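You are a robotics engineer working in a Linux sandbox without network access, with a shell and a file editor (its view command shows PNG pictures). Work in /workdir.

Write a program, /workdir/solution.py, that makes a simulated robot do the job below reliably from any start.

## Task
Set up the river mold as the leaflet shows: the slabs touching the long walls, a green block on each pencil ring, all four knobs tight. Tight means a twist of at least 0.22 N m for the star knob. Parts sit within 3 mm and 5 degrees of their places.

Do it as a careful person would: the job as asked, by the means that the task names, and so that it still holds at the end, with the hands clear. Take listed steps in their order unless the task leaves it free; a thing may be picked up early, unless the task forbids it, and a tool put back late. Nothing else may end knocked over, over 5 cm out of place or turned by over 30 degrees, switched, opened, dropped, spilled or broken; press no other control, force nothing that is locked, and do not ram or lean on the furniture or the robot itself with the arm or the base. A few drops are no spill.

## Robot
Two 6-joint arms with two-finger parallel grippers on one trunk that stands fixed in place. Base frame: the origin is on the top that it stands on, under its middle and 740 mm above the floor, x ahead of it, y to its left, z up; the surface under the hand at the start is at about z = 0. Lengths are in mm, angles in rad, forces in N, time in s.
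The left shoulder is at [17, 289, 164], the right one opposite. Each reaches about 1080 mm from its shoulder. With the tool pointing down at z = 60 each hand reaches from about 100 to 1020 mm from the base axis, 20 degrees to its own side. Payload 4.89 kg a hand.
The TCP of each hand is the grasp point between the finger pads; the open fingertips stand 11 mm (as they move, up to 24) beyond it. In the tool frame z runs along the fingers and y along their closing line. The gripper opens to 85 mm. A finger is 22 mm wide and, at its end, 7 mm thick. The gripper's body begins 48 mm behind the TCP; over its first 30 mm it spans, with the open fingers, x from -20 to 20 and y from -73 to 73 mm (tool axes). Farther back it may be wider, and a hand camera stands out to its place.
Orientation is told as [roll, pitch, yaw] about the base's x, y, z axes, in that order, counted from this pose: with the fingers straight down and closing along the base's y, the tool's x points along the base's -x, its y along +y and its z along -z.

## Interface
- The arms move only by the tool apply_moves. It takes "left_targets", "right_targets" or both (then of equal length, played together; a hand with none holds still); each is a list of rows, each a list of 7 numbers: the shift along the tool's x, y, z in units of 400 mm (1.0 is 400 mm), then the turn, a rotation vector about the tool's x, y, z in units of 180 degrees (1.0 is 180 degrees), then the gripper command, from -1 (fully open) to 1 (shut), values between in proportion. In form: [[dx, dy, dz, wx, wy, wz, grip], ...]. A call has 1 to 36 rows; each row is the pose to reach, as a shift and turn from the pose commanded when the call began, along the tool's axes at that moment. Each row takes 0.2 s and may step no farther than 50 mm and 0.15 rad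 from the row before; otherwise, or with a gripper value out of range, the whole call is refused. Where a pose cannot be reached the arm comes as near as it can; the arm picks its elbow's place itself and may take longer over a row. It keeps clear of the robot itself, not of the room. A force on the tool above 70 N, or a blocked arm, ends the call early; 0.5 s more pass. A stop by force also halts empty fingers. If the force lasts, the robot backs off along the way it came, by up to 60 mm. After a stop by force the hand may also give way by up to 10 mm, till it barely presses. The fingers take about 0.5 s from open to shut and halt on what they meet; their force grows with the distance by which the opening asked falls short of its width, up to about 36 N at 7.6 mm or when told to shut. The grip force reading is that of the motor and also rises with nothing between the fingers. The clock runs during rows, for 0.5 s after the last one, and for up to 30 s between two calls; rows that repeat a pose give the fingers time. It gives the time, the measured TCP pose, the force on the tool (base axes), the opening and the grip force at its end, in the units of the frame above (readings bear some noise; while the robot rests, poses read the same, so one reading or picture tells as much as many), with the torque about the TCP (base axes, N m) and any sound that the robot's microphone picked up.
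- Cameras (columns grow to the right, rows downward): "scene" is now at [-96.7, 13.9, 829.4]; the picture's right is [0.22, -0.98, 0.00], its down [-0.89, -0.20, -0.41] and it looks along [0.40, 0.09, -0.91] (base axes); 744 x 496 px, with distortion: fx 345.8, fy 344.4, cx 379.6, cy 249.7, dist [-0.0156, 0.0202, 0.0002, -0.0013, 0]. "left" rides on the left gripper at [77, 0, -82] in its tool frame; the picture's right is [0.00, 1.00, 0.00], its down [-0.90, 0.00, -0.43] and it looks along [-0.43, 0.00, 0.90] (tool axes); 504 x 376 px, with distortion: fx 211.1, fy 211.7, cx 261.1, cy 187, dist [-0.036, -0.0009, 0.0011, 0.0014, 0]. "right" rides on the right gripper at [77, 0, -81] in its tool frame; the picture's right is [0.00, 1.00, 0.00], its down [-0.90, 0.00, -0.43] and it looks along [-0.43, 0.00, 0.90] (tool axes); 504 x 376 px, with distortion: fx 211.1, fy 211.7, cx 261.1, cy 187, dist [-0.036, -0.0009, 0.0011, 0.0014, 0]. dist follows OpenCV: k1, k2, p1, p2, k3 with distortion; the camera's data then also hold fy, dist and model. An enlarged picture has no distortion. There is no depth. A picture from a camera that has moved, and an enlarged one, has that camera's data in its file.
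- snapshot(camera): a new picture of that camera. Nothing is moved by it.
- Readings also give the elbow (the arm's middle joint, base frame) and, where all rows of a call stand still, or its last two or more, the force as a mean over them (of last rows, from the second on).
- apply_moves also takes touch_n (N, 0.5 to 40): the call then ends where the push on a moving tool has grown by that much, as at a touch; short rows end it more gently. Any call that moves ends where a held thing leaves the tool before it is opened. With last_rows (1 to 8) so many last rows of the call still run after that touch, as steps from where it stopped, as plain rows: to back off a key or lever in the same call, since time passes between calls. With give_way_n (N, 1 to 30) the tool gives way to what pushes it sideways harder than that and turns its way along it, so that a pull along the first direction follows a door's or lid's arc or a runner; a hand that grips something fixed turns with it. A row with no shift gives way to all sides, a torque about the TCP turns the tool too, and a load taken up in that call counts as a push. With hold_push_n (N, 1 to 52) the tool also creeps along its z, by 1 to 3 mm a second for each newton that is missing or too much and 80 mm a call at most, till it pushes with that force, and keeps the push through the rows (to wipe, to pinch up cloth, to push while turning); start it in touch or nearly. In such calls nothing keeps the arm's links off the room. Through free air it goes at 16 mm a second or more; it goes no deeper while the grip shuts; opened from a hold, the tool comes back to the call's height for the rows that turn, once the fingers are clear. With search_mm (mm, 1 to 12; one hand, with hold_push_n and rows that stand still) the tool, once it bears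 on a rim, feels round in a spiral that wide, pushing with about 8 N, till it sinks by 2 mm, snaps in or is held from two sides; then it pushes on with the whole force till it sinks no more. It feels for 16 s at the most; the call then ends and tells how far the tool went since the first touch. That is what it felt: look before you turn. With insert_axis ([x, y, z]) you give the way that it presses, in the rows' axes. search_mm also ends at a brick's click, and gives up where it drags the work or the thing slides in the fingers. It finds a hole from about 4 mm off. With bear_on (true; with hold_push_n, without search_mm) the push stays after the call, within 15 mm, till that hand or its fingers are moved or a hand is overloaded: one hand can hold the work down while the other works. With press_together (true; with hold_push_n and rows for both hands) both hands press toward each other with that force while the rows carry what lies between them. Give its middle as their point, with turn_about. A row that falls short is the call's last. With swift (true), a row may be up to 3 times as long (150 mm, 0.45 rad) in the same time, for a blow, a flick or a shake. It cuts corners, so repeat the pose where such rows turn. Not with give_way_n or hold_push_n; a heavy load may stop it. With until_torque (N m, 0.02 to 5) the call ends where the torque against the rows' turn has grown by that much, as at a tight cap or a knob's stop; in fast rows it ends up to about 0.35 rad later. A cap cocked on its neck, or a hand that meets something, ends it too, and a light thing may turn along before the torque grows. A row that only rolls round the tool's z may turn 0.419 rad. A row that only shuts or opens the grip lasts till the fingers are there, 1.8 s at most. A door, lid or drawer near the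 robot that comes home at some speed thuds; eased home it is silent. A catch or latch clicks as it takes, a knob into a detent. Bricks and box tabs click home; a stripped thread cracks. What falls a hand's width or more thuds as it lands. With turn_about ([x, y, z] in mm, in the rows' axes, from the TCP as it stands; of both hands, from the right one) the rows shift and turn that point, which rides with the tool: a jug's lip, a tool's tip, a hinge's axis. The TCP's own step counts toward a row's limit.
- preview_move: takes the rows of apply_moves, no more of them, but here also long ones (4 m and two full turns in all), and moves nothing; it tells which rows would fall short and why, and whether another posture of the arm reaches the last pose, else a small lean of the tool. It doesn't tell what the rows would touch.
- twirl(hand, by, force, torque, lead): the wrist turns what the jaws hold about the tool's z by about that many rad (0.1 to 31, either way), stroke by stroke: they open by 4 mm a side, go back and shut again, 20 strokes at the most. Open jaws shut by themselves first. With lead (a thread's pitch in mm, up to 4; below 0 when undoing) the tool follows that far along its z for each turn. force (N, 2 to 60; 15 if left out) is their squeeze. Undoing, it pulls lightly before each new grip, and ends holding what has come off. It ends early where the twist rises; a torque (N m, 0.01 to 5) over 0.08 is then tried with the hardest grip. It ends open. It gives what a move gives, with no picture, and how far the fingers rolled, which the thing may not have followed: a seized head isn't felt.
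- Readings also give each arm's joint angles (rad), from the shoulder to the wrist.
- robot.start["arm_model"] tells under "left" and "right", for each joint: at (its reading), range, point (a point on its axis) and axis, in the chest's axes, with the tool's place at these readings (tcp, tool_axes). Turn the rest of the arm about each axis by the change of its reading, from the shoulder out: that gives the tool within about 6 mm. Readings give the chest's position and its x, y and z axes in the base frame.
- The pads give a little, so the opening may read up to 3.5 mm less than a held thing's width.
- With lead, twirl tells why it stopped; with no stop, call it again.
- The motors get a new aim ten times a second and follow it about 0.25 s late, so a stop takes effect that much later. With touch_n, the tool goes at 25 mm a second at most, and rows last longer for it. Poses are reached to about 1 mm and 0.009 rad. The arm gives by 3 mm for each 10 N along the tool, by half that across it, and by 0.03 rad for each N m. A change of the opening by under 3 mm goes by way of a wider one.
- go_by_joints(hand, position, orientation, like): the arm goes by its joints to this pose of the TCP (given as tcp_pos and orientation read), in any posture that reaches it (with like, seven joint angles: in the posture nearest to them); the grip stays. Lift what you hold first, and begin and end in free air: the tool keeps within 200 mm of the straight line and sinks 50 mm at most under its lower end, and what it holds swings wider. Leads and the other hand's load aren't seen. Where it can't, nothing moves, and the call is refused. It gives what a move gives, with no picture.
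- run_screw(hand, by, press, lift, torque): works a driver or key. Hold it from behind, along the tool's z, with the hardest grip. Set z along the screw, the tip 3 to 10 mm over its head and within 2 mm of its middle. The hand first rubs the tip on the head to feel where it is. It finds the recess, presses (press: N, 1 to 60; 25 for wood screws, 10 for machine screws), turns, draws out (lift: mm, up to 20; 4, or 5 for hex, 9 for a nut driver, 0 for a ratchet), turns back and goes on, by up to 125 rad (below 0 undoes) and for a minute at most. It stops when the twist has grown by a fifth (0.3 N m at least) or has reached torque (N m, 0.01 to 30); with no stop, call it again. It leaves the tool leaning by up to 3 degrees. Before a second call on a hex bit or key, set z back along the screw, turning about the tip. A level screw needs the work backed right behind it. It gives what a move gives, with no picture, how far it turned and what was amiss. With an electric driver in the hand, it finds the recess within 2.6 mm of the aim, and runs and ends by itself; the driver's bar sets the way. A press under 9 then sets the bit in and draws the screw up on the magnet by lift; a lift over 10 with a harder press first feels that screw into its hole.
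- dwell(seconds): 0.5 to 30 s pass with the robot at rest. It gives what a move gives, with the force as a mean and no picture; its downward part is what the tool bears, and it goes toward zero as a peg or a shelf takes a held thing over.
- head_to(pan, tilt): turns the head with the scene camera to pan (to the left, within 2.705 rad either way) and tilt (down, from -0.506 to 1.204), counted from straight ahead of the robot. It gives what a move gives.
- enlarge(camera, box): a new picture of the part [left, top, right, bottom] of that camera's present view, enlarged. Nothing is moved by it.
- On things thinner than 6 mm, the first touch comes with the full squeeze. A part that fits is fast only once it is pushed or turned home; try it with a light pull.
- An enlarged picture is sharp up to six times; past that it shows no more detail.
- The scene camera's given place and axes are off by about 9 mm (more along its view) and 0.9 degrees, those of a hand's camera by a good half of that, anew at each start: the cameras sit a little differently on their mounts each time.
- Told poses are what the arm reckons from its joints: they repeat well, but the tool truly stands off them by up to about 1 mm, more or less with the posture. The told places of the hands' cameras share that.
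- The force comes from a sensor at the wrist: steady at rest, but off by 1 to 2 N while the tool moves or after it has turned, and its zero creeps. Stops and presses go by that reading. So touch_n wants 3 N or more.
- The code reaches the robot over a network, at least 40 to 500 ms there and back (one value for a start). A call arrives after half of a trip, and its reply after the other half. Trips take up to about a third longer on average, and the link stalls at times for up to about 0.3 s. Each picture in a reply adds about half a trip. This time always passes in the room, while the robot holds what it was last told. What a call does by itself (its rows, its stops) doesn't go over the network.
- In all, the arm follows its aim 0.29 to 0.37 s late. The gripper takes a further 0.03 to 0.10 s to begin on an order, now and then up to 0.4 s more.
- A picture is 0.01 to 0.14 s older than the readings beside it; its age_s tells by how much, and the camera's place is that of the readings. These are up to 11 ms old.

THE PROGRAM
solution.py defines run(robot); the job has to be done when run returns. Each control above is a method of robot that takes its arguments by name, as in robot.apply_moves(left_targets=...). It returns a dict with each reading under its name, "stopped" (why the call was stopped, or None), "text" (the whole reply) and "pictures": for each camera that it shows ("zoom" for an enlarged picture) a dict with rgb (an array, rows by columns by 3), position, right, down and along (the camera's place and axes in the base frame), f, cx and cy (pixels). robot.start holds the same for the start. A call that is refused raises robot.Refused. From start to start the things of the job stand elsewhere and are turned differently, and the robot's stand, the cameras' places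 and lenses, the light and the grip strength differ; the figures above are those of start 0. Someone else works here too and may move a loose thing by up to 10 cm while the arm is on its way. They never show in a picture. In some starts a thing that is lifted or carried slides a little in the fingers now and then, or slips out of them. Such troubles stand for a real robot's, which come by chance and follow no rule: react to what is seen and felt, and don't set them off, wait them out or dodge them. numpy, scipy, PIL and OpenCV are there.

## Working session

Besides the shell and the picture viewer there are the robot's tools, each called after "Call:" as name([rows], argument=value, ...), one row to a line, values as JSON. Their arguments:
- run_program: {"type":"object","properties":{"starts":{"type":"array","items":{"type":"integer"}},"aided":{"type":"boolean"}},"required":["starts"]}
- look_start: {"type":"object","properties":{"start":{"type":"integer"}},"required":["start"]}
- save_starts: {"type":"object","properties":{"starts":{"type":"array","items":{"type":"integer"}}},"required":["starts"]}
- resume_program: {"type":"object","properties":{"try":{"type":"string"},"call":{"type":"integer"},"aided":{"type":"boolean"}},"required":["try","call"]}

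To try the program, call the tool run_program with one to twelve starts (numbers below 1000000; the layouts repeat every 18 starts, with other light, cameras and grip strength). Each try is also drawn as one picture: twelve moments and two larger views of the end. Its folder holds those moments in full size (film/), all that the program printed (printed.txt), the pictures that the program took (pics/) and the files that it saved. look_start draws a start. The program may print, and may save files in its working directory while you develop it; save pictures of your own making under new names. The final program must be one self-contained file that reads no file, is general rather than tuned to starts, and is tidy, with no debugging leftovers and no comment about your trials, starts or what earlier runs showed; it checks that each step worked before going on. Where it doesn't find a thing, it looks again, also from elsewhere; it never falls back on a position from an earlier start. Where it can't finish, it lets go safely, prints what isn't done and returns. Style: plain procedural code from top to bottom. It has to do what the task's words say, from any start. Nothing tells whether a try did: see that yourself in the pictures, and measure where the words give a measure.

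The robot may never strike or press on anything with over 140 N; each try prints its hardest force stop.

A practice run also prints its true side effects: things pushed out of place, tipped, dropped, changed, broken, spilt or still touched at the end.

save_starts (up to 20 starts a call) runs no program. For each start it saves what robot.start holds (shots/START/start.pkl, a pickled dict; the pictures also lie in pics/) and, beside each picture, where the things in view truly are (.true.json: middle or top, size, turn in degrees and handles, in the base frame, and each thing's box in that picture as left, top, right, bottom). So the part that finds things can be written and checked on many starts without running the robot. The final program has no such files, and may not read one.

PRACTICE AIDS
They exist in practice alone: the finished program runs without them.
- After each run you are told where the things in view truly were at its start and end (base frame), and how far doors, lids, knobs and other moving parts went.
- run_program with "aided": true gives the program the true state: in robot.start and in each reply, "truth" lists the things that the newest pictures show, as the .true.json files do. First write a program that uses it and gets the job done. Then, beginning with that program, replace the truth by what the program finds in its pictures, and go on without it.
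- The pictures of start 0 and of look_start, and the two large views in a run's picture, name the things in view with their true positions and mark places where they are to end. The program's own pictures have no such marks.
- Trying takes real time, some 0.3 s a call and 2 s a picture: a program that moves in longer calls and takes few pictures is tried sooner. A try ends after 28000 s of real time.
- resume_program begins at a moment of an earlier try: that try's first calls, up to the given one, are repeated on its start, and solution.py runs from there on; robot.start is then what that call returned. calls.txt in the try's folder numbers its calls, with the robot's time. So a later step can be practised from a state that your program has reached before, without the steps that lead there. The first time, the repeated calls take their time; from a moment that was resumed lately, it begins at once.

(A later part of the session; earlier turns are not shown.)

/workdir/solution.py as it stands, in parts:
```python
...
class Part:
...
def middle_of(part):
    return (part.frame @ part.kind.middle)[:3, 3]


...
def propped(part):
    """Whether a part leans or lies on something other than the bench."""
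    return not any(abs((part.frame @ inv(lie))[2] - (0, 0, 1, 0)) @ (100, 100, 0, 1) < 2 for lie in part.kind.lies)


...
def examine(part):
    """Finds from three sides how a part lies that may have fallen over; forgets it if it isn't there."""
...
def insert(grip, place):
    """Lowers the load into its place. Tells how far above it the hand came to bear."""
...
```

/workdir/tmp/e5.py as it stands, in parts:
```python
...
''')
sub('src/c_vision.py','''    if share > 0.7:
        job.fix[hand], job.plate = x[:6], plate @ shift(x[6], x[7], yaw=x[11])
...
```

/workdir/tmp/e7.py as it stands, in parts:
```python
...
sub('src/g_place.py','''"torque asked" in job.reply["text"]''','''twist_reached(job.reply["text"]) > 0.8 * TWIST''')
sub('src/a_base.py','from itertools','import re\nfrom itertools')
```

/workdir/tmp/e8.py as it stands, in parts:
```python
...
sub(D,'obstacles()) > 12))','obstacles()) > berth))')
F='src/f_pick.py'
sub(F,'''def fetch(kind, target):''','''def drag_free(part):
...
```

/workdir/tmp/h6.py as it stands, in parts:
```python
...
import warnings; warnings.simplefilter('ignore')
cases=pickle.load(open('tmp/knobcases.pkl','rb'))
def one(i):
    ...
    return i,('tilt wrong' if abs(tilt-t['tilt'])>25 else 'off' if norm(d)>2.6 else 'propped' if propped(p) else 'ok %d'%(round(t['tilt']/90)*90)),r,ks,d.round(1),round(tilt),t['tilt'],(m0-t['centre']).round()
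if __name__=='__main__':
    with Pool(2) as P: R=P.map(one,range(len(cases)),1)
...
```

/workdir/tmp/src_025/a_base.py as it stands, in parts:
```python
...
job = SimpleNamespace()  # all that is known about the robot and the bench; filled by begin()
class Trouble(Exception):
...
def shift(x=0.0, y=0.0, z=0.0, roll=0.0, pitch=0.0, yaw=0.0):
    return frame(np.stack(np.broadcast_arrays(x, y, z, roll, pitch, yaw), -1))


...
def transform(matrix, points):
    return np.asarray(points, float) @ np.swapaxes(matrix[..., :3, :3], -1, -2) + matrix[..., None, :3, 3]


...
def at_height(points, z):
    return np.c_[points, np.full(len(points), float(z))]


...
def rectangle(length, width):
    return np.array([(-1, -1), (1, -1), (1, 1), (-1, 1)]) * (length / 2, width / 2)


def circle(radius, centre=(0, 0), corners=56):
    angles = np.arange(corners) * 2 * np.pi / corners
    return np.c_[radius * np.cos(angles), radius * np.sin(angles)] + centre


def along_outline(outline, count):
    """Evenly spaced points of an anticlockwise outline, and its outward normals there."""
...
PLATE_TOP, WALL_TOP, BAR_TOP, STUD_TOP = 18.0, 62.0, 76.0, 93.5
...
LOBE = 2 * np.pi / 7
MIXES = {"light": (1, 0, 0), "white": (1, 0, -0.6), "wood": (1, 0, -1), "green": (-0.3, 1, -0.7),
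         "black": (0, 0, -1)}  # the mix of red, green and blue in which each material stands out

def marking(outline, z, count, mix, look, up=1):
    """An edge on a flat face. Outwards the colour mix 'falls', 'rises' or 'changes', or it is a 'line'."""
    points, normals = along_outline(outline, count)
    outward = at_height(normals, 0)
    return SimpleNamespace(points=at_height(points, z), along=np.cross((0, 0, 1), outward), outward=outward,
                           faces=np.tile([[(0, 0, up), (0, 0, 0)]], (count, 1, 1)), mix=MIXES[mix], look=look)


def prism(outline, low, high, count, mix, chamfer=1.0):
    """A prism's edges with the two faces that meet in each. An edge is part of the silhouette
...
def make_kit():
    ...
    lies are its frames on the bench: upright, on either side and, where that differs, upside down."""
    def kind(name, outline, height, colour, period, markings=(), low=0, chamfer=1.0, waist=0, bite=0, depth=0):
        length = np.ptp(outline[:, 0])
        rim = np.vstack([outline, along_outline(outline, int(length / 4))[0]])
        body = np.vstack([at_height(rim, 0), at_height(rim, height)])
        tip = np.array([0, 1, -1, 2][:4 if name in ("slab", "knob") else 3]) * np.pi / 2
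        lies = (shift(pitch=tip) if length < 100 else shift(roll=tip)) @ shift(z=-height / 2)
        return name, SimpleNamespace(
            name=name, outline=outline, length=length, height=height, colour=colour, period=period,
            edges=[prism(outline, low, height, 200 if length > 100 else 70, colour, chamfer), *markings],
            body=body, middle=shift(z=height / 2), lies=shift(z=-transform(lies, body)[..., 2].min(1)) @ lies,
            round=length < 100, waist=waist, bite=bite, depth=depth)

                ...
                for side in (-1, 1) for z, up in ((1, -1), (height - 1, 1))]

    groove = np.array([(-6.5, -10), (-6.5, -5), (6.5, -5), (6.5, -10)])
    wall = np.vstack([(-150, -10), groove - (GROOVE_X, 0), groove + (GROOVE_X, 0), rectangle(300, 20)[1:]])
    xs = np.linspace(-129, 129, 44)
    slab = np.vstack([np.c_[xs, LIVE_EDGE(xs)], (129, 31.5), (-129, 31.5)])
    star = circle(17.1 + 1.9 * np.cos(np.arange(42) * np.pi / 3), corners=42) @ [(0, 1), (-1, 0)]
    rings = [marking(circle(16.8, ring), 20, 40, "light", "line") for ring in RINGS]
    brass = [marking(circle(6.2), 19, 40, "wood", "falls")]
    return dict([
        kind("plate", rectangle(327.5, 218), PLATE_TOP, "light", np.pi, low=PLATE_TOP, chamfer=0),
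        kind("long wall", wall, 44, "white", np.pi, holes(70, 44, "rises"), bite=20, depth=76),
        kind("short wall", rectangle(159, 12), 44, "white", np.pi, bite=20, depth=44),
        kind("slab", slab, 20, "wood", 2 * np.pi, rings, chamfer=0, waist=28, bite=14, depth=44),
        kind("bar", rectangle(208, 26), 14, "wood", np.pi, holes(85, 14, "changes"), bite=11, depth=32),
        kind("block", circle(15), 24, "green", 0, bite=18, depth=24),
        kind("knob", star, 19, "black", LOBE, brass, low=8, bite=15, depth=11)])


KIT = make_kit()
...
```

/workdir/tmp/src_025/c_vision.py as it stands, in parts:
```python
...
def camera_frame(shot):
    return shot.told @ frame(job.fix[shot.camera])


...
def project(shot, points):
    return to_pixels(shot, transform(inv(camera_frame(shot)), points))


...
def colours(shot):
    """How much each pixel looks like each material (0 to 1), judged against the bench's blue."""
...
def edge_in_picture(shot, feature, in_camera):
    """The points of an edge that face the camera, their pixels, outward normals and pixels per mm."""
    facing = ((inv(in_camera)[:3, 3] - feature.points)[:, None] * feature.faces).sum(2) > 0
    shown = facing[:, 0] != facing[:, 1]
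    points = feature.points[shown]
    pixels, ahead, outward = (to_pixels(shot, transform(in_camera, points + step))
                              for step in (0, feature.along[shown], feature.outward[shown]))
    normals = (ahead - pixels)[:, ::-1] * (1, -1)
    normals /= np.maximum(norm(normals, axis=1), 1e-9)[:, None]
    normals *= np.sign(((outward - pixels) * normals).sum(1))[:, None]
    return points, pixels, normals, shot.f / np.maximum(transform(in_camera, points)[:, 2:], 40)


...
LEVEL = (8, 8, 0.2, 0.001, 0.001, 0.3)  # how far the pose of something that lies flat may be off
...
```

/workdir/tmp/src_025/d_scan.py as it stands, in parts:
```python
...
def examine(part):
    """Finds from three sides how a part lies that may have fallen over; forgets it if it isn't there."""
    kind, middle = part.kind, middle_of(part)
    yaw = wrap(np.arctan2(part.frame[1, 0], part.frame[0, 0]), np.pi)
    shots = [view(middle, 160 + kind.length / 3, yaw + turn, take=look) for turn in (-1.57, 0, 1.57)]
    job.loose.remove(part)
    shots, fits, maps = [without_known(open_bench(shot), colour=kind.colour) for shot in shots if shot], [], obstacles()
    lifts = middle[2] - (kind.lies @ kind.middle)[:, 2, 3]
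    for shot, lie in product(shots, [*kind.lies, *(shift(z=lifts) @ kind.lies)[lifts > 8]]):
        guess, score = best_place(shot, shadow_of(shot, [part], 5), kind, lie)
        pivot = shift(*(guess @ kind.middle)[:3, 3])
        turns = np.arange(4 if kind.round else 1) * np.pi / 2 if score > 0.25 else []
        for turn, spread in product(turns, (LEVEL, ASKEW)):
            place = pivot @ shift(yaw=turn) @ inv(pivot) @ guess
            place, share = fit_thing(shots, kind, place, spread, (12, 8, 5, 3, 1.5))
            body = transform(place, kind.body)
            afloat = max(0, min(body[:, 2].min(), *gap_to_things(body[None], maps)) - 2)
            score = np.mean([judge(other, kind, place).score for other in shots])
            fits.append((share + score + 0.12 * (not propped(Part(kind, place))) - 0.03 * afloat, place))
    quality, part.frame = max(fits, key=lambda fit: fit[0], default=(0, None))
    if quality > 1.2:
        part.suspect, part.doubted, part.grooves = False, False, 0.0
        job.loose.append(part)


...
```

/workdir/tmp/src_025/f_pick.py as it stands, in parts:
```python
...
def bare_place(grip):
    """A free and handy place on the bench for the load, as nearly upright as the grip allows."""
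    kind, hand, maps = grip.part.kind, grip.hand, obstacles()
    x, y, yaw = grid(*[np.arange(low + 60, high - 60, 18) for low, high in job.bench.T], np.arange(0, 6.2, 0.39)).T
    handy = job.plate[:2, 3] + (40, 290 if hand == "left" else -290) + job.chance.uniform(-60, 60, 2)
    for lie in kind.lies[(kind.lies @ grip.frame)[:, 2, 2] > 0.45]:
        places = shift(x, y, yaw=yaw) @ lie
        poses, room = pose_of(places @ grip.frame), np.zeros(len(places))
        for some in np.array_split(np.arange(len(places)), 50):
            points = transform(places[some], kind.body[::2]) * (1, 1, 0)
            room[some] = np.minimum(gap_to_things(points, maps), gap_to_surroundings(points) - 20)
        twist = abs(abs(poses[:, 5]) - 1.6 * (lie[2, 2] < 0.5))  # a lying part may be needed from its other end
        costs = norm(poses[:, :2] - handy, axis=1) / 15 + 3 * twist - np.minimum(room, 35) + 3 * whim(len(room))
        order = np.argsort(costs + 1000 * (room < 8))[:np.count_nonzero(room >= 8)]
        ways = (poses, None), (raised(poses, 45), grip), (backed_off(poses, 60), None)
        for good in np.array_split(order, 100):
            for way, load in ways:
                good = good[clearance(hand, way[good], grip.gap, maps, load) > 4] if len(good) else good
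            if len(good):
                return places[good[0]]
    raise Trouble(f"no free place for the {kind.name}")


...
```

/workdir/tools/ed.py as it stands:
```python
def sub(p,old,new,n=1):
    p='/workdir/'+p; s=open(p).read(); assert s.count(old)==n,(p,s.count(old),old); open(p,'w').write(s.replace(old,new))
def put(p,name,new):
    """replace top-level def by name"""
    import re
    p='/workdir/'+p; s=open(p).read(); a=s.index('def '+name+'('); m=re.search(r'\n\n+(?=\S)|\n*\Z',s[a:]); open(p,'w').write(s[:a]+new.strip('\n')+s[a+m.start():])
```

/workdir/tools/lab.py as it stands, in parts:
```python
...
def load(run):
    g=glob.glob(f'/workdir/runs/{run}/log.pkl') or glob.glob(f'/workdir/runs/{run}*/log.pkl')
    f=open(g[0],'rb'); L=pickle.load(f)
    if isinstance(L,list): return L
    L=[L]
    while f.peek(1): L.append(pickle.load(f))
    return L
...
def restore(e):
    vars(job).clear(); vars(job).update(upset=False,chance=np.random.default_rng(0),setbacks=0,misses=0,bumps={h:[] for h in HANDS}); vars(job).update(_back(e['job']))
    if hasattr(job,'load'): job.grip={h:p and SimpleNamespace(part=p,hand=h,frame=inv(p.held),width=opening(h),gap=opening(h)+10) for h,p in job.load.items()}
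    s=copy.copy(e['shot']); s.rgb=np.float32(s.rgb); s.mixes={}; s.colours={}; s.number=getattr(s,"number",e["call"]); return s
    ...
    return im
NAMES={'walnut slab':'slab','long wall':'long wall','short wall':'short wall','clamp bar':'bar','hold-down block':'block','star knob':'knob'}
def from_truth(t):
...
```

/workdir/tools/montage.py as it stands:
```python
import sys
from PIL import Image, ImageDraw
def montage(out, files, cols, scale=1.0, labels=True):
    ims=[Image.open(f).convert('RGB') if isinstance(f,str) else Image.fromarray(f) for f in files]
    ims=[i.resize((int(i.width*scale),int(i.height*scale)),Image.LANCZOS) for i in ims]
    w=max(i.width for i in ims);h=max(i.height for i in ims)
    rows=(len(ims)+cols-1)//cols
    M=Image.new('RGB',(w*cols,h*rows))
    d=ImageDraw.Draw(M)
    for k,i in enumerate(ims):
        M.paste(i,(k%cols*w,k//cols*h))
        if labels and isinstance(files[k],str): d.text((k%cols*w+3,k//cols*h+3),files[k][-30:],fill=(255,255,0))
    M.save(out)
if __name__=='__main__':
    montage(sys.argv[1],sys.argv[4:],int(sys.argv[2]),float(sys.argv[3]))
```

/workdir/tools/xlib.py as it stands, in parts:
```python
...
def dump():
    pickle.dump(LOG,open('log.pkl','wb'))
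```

View /workdir/tmp/m1.png

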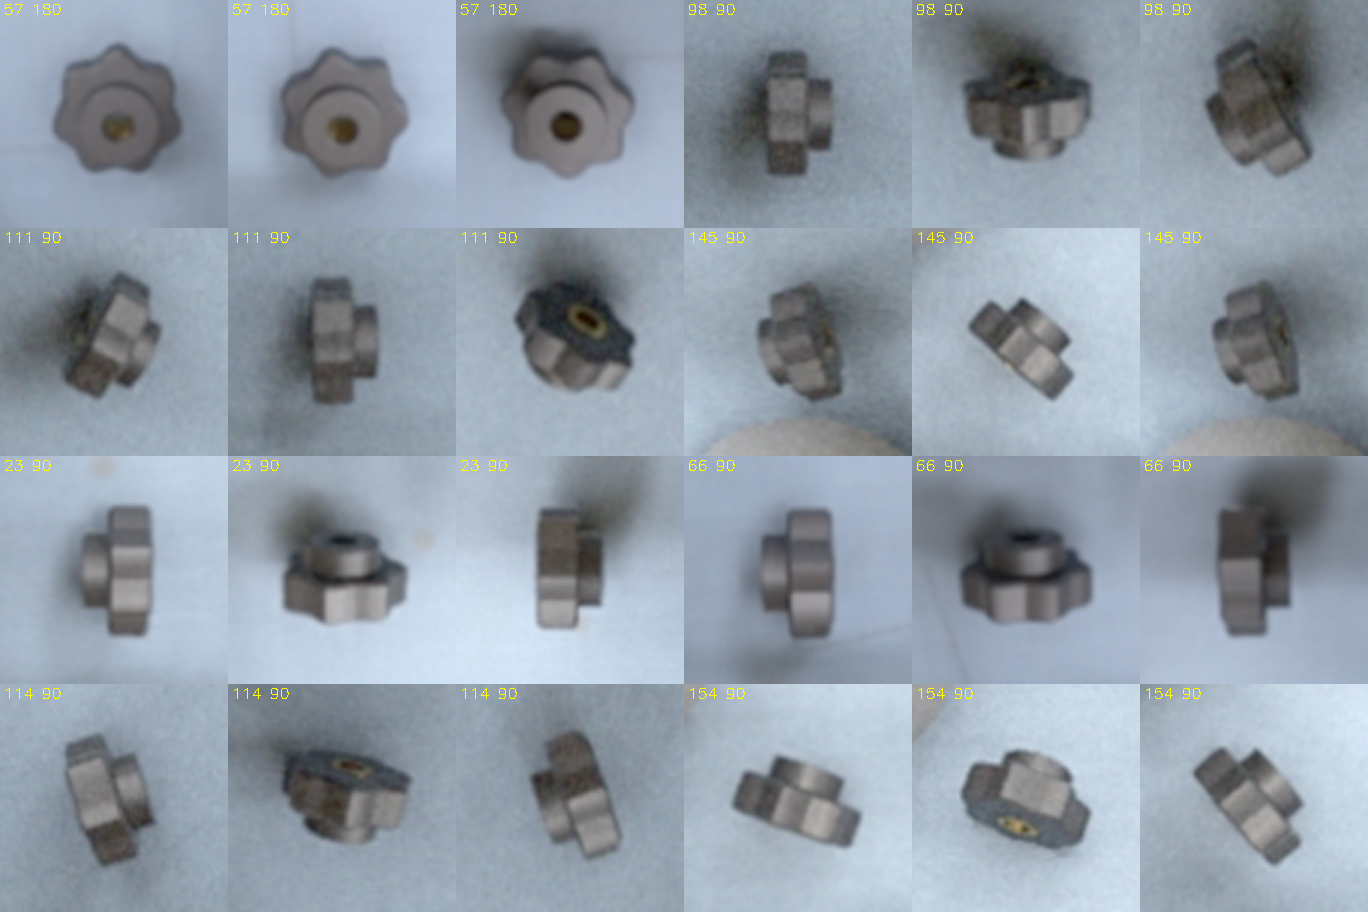

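```bash
cd /workdir && python3 - <<'E'
import sys,re; sys.path.insert(0,'tools')
from ed import *
put('src/a_base.py','marking','''def marking(outline, z, count, mix, look, up=1):
    """An edge on a flat face. Outwards the colour mix 'falls', 'rises' or 'changes', or it is a 'line'."""
    points, normals = along_outline(outline, count)
    outward, faces = at_height(normals, 0), np.tile([[(0, 0, up), (0, 0, 0)]], (count, 1, 1))
    return SimpleNamespace(points=at_height(points, z), along=np.cross((0, 0, 1), outward), outward=outward,
                           faces=faces, mix=MIXES[mix], look=look, cores=())''')
put('src/a_base.py','prism','''def prism(outline, low, high, count, chamfer=1.0):
    """A prism's edges, each with its points, its directions and the two faces that meet in it."""
    points, normals = along_outline(outline, count)
    side = at_height(normals, 0)
    along, edges = np.cross((0, 0, 1), side), []
    for z, up in ((low, -1), (high, 1)):
        cap = at_height(0 * points, up)
        edges.append((at_height(points, z - up * chamfer), along, side, side + cap))
        edges.append((at_height(points - chamfer * normals, z), along, side + cap, cap))
    side = np.cross(at_height(np.roll(outline, -1, 0) - outline, 0), (0, 0, 1))
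    side /= norm(side, axis=1)[:, None]
    for z in np.arange(low + 3, high - 2, 4):
        edges.append((at_height(outline, z), at_height(0 * outline, 1), side, np.roll(side, 1, 0)))
    return edges


def solid(edges, mix, cores):
    """An edge is part of the silhouette where just one of its two faces is towards the camera and
    the line of sight misses the cores, which are discs (radius, z) inside the body."""
    points, along, first, second = map(np.vstack, zip(*edges))
    return SimpleNamespace(points=points, along=along, outward=first + second, faces=np.stack([first, second], 1),
                           mix=MIXES[mix], look="falls", cores=cores)''')
sub('src/a_base.py','''markings=(), low=0, chamfer=1.0, waist=0, bite=0, depth=0):
        length = np.ptp(outline[:, 0])
''','''markings=(), edges=(), cores=(), waist=0, bite=0, depth=0):
        length = np.ptp(outline[:, 0])
        edges = edges or prism(outline, 0, height, 200 if length > 100 else 70)
''')
sub('src/a_base.py',"        lies = (shift(pitch=tip) if length < 100 else shift(roll=tip)) @ shift(z=-height / 2)\n",
"        lies = (shift(roll=tip) if length > 100 else shift(pitch=tip) @ shift(yaw=-tip / 7)) @ shift(z=-height / 2)\n")
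sub('src/a_base.py','''            edges=[prism(outline, low, height, 200 if length > 100 else 70, colour, chamfer), *markings],
            body=body, middle=shift(z=height / 2), lies=shift(z=-transform(lies, body)[..., 2].min(1)) @ lies,
''','''            edges=[solid(edges, colour, cores), *markings], body=body, middle=shift(z=height / 2),
            lies=shift(z=-transform(lies, body)[..., 2].min(1)) @ lies,
''')
sub('src/a_base.py','''    brass = [marking(circle(6.2), 19, 40, "wood", "falls")]
''','''    brass = [marking(circle(6.2), 19, 40, "wood", "falls")]
    cores = [(9.5, 0), (10, 3.5), (14, 8), (14.5, 11.5), (14.5, 15), (14, 18.5)]
    plate = rectangle(327.5, 218)
''')
sub('src/a_base.py','kind("plate", rectangle(327.5, 218), PLATE_TOP, "light", np.pi, low=PLATE_TOP, chamfer=0)','kind("plate", plate, PLATE_TOP, "light", np.pi, edges=prism(plate, PLATE_TOP, PLATE_TOP, 200, 0))')
sub('src/a_base.py','rings, chamfer=0, waist=28','rings, prism(slab, 0, 20, 200, 0), waist=28')
sub('src/a_base.py','''brass, low=8, bite=15, depth=11)''','''brass, prism(star, 7.5, 19, 70) + prism(circle(11), 0, 8, 40), cores,
             bite=15, depth=11)''')
sub('src/c_vision.py','''    facing = ((inv(in_camera)[:3, 3] - feature.points)[:, None] * feature.faces).sum(2) > 0
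    shown = facing[:, 0] != facing[:, 1]
''','''    sight = inv(in_camera)[:3, 3] - feature.points
    facing = (sight[:, None] * feature.faces).sum(2) > 0
    shown = np.flatnonzero(facing[:, 0] != facing[:, 1])
    for radius, z in feature.cores:
        points, ray = feature.points[shown], sight[shown]
        shown = shown[norm((points * ray[:, 2:] + ray * (z - points[:, 2:]))[:, :2], axis=1) > radius * abs(ray[:, 2])]
''')
sub('src/f_pick.py','''    for lie in kind.lies[(kind.lies @ grip.frame)[:, 2, 2] > 0.45]:
''','''    spins = shift(yaw=np.arange(7 if kind.round else 1) * LOBE)
    lies = np.array([max(lie @ spins, key=lambda spun: (spun @ grip.frame)[2, 2]) for lie in kind.lies])
    for lie in lies[(lies @ grip.frame)[:, 2, 2] > 0.45]:
''')
E
./build.sh; awk 'length>120' solution.py
cat > tmp/h7.py <<'E'
from lab import *
import warnings; warnings.simplefilter('ignore')
cases=pickle.load(open('tmp/knobcases.pkl','rb'))
ims=[]
import builtins
def mymax(*a,**k):
    if 'default' in k:
        best={}
        for q,pl in sorted(a[0],key=lambda f:f[0]): best[(round(np.degrees(np.arccos(np.clip(pl[2,2],-1,1)))/90)*90,round(np.degrees(np.arctan2(pl[1,2],pl[0,2]))/45)*45*(abs(pl[2,2])<.7),'P' if propped(Part(KIT['knob'],pl)) else '')]=round(q,2)
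        print(sorted(best.items(),key=lambda x:-x[1])[:6])
    return builtins.max(*a,**k)
S.max=mymax
for i in map(int,sys.argv[1:]):
    r,ks,E=cases[i]
    shots=[restore(e) for e in E]; ss=shots+[None]*2
    S.view=lambda *a,**kw: ss.pop(0)
    p=[p for p in job.loose if p.suspect][0]; m=middle_of(p); print(i,end=' '); examine(p)
    for s in shots:
        q=project(s,[m])[0]
        im=cv2.getRectSubPix(np.float32(s.rgb),(76,76),tuple(map(float,q))); im=np.uint8(np.clip(255*(im/200)**.6,0,255))
        im=cv2.resize(im,None,fx=3,fy=3,interpolation=cv2.INTER_CUBIC); cv2.putText(im,f"{i}",(3,14),0,.5,(255,255,0),1)
        if p.frame is not None:
          for f in p.kind.edges:
            for x in edge_in_picture(s,f,inv(camera_frame(s))@p.frame)[1]: cv2.circle(im,tuple(np.int32(np.round((x-q+38)*3-.5))),0,(0,255,0))
        b=cv2.resize(cv2.getRectSubPix(np.float32(colours(s)['black']),(76,76),tuple(map(float,q))),None,fx=3,fy=3)
        ims+=[im,np.uint8(np.dstack([b*255]*3))]
montage('tmp/m1.png',ims,6,1)
E
./py tmp/h7.py 57 98 111 145 66
```

```text
57 [((180, 0, ''), 1.7), ((180, 0, 'P'), 1.68), ((0, 0, 'P'), 1.56), ((0, 0, ''), 1.3), ((90, 0, 'P'), 1.12), ((90, -90, 'P'), 1.11)]
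98 [((90, -90, ''), 1.29), ((90, -90, 'P'), 1.26), ((0, 0, ''), 1.18), ((180, 0, ''), 1.17), ((90, 90, 'P'), 1.16), ((90, 90, ''), 1.13)]
111 [((90, -90, ''), 1.45), ((90, -90, 'P'), 1.28), ((90, 90, ''), 1.23), ((180, 0, ''), 1.18), ((0, 0, 'P'), 1.16), ((0, 0, ''), 1.16)]
145 [((90, 0, ''), 1.6), ((90, 0, 'P'), 1.47), ((0, 0, ''), 1.34), ((0, 0, 'P'), 1.25), ((90, -90, ''), 1.25), ((180, 0, ''), 1.19)]
66 [((90, 90, ''), 1.37), ((90, 90, 'P'), 1.32), ((180, 0, ''), 0.91), ((180, 0, 'P'), 0.88), ((90, 45, ''), 0.86), ((0, 0, ''), 0.83)]
```

View /workdir/tmp/m1.png

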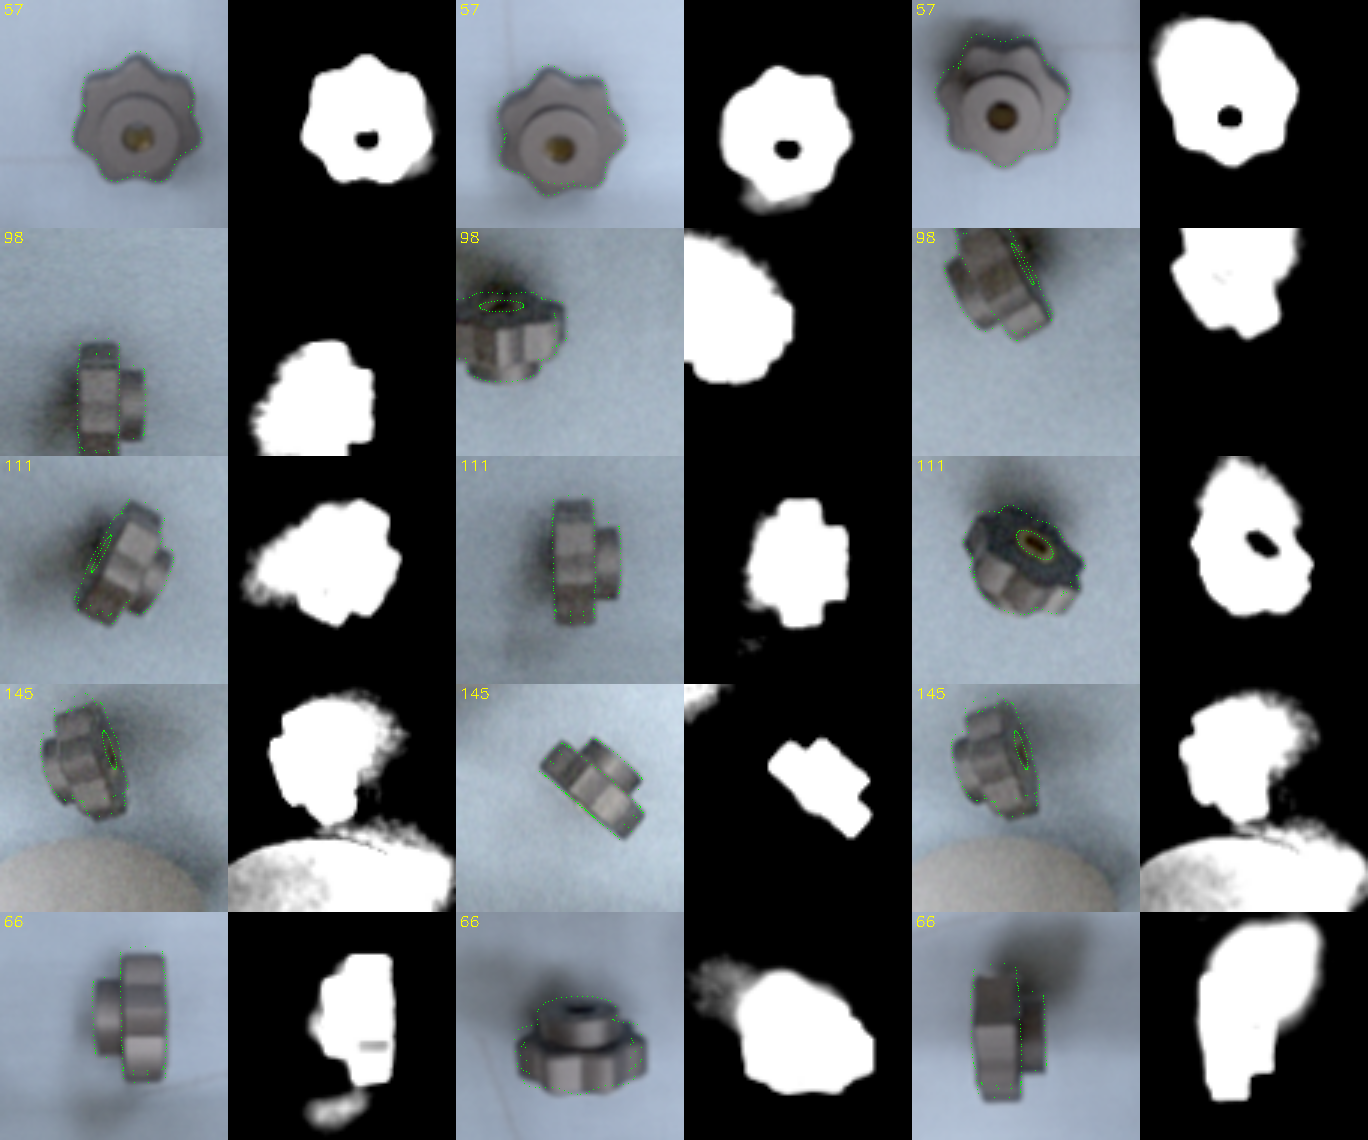

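```bash
cd /workdir && cat > tmp/h8.py <<'E'
from lab import *
from multiprocessing import Pool
import warnings, inspect; warnings.simplefilter('ignore')
cases=pickle.load(open('tmp/knobcases.pkl','rb'))
src=inspect.getsource(S.examine).replace("            fits.append(","            ALL.append((share, score, propped(Part(kind, place)), afloat, place, body[:,2].min(), spread is LEVEL)); fits.append(")
S.ALL=[]; exec(src,vars(S))
def one(i):
    r,ks,E=cases[i]
    shots=[restore(e) for e in E]+[None]*2
    S.view=lambda *a,**kw: shots.pop(0)
    p=[p for p in job.loose if p.suspect][0]; m0=middle_of(p)
    T=[t for e in E for t in e['truth'] if t['name']=='star knob' and norm(t['centre']-m0)<45 and t['centre'][2]<80]
    T=sorted(T,key=lambda t:norm(t['centre']-m0))
    S.ALL.clear(); S.examine(p)
    return i,m0,T[:1],list(S.ALL)
if __name__=='__main__':
    with Pool(2) as P: R=P.map(one,range(16,len(cases)),1)
    pickle.dump(R,open('tmp/h8.pkl','wb'))
E
time timeout 575 ./py tmp/h8.py
```

```text
real	6m28.129s
user	12m43.092s
sys	0m2.445s
```

```bash
cd /workdir && cat > tmp/h9.py <<'E'
from lab import *
R=pickle.load(open('tmp/h8.pkl','rb')); K=KIT['knob']
def right(f,t):
    pl=f[4]; return abs(np.degrees(np.arccos(np.clip(pl[2,2],-1,1)))-t['tilt'])<20 and norm((pl@K.middle)[:3,3]-t['centre'])<3.5
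for w,b in ((1,.12),(.5,.12),(.5,.06),(.25,.08),(0,.08)):
    Q=lambda f:f[0]+w*f[1]+b*(not f[2])-.03*f[3]
    M=[];G=[];q=[];pr=0
    for i,m,T,F in R:
        if not F: continue
        if T:
            a=max([Q(f) for f in F if right(f,T[0])],default=0); c=max([Q(f) for f in F if not right(f,T[0])],default=0); M.append((round(a-c,2),i)); q.append(round(a,2)); pr+=max(F,key=Q)[2]
        else:
            f=max(F,key=Q); G.append((round(Q(f),2),round(f[0],2),round(f[1],2),i,m.round().astype(int).tolist()))
    print(w,b,len(M),sorted(M)[:9],'q',sorted(q)[:10],'propped',pr)
    if (w,b)==(.5,.12): print([g for g in sorted(G) if .8<g[0]<1.3])
E
./py tmp/h9.py
```

```text
1 0.12 153 [(-1.08, 42), (-0.95, 41), (0.02, 40), (0.08, 61), (0.11, 98), (0.11, 230), (0.13, 100), (0.13, 164), (0.13, 208)] q [0, 0, 1.05, 1.29, 1.34, 1.36, 1.36, 1.37, 1.37, 1.39] propped 15
0.5 0.12 153 [(-0.97, 42), (-0.78, 41), (0.01, 40), (0.08, 98), (0.09, 61), (0.1, 100), (0.14, 230), (0.14, 232), (0.14, 233)] q [0, 0, 0.86, 1.0, 1.01, 1.03, 1.03, 1.05, 1.05, 1.05] propped 13
[(0.84, 0.44, 0.55, 227, [460, -494, 40]), (0.91, 0.49, 0.59, 124, [356, -250, 19]), (0.95, 0.52, 0.62, 127, [354, -232, 39]), (1.05, 0.68, 0.76, 195, [431, -277, 10]), (1.12, 0.67, 0.66, 123, [410, -178, 19]), (1.14, 0.77, 0.74, 131, [359, -257, 10]), (1.27, 0.76, 0.77, 212, [464, -144, 10]), (1.27, 0.78, 0.75, 175, [446, -144, 10]), (1.27, 0.78, 0.75, 246, [444, -230, 10]), (1.28, 0.77, 0.77, 211, [464, -234, 10]), (1.29, 0.81, 0.73, 181, [428, -144, 10])]
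0.5 0.06 153 [(-0.91, 42), (-0.72, 41), (0.01, 40), (0.03, 61), (0.08, 98), (0.09, 56), (0.09, 164), (0.09, 208), (0.09, 230)] q [0, 0, 0.8, 0.96, 0.98, 0.99, 0.99, 1.01, 1.01, 1.04] propped 53
0.25 0.08 153 [(-0.88, 42), (-0.68, 41), (0.0, 40), (0.03, 98), (0.05, 61), (0.09, 100), (0.11, 56), (0.11, 204), (0.11, 208)] q [0, 0, 0.72, 0.82, 0.82, 0.83, 0.84, 0.85, 0.85, 0.87] propped 32
0 0.08 153 [(-0.82, 42), (-0.62, 41), (-0.01, 98), (0.0, 40), (0.05, 61), (0.05, 100), (0.07, 233), (0.08, 146), (0.08, 156)] q [0, 0, 0.62, 0.65, 0.67, 0.67, 0.67, 0.68, 0.69, 0.71] propped 29
```

```bash
cd /workdir && ls && wc -l src/*.py && cat build.sh
```

```text
build.sh
ev
pics
pr
py
runs
shots
solution.py
src
start0
tmp
tools
  197 src/a_base.py
  310 src/b_motion.py
  325 src/c_vision.py
  227 src/d_scan.py
   39 src/e_begin.py
  312 src/f_pick.py
  180 src/g_place.py
  103 src/h_run.py
 1693 total
#!/bin/sh
# usage: build.sh [extra files]
cd /workdir && cat src/*.py "$@" > solution.py
```

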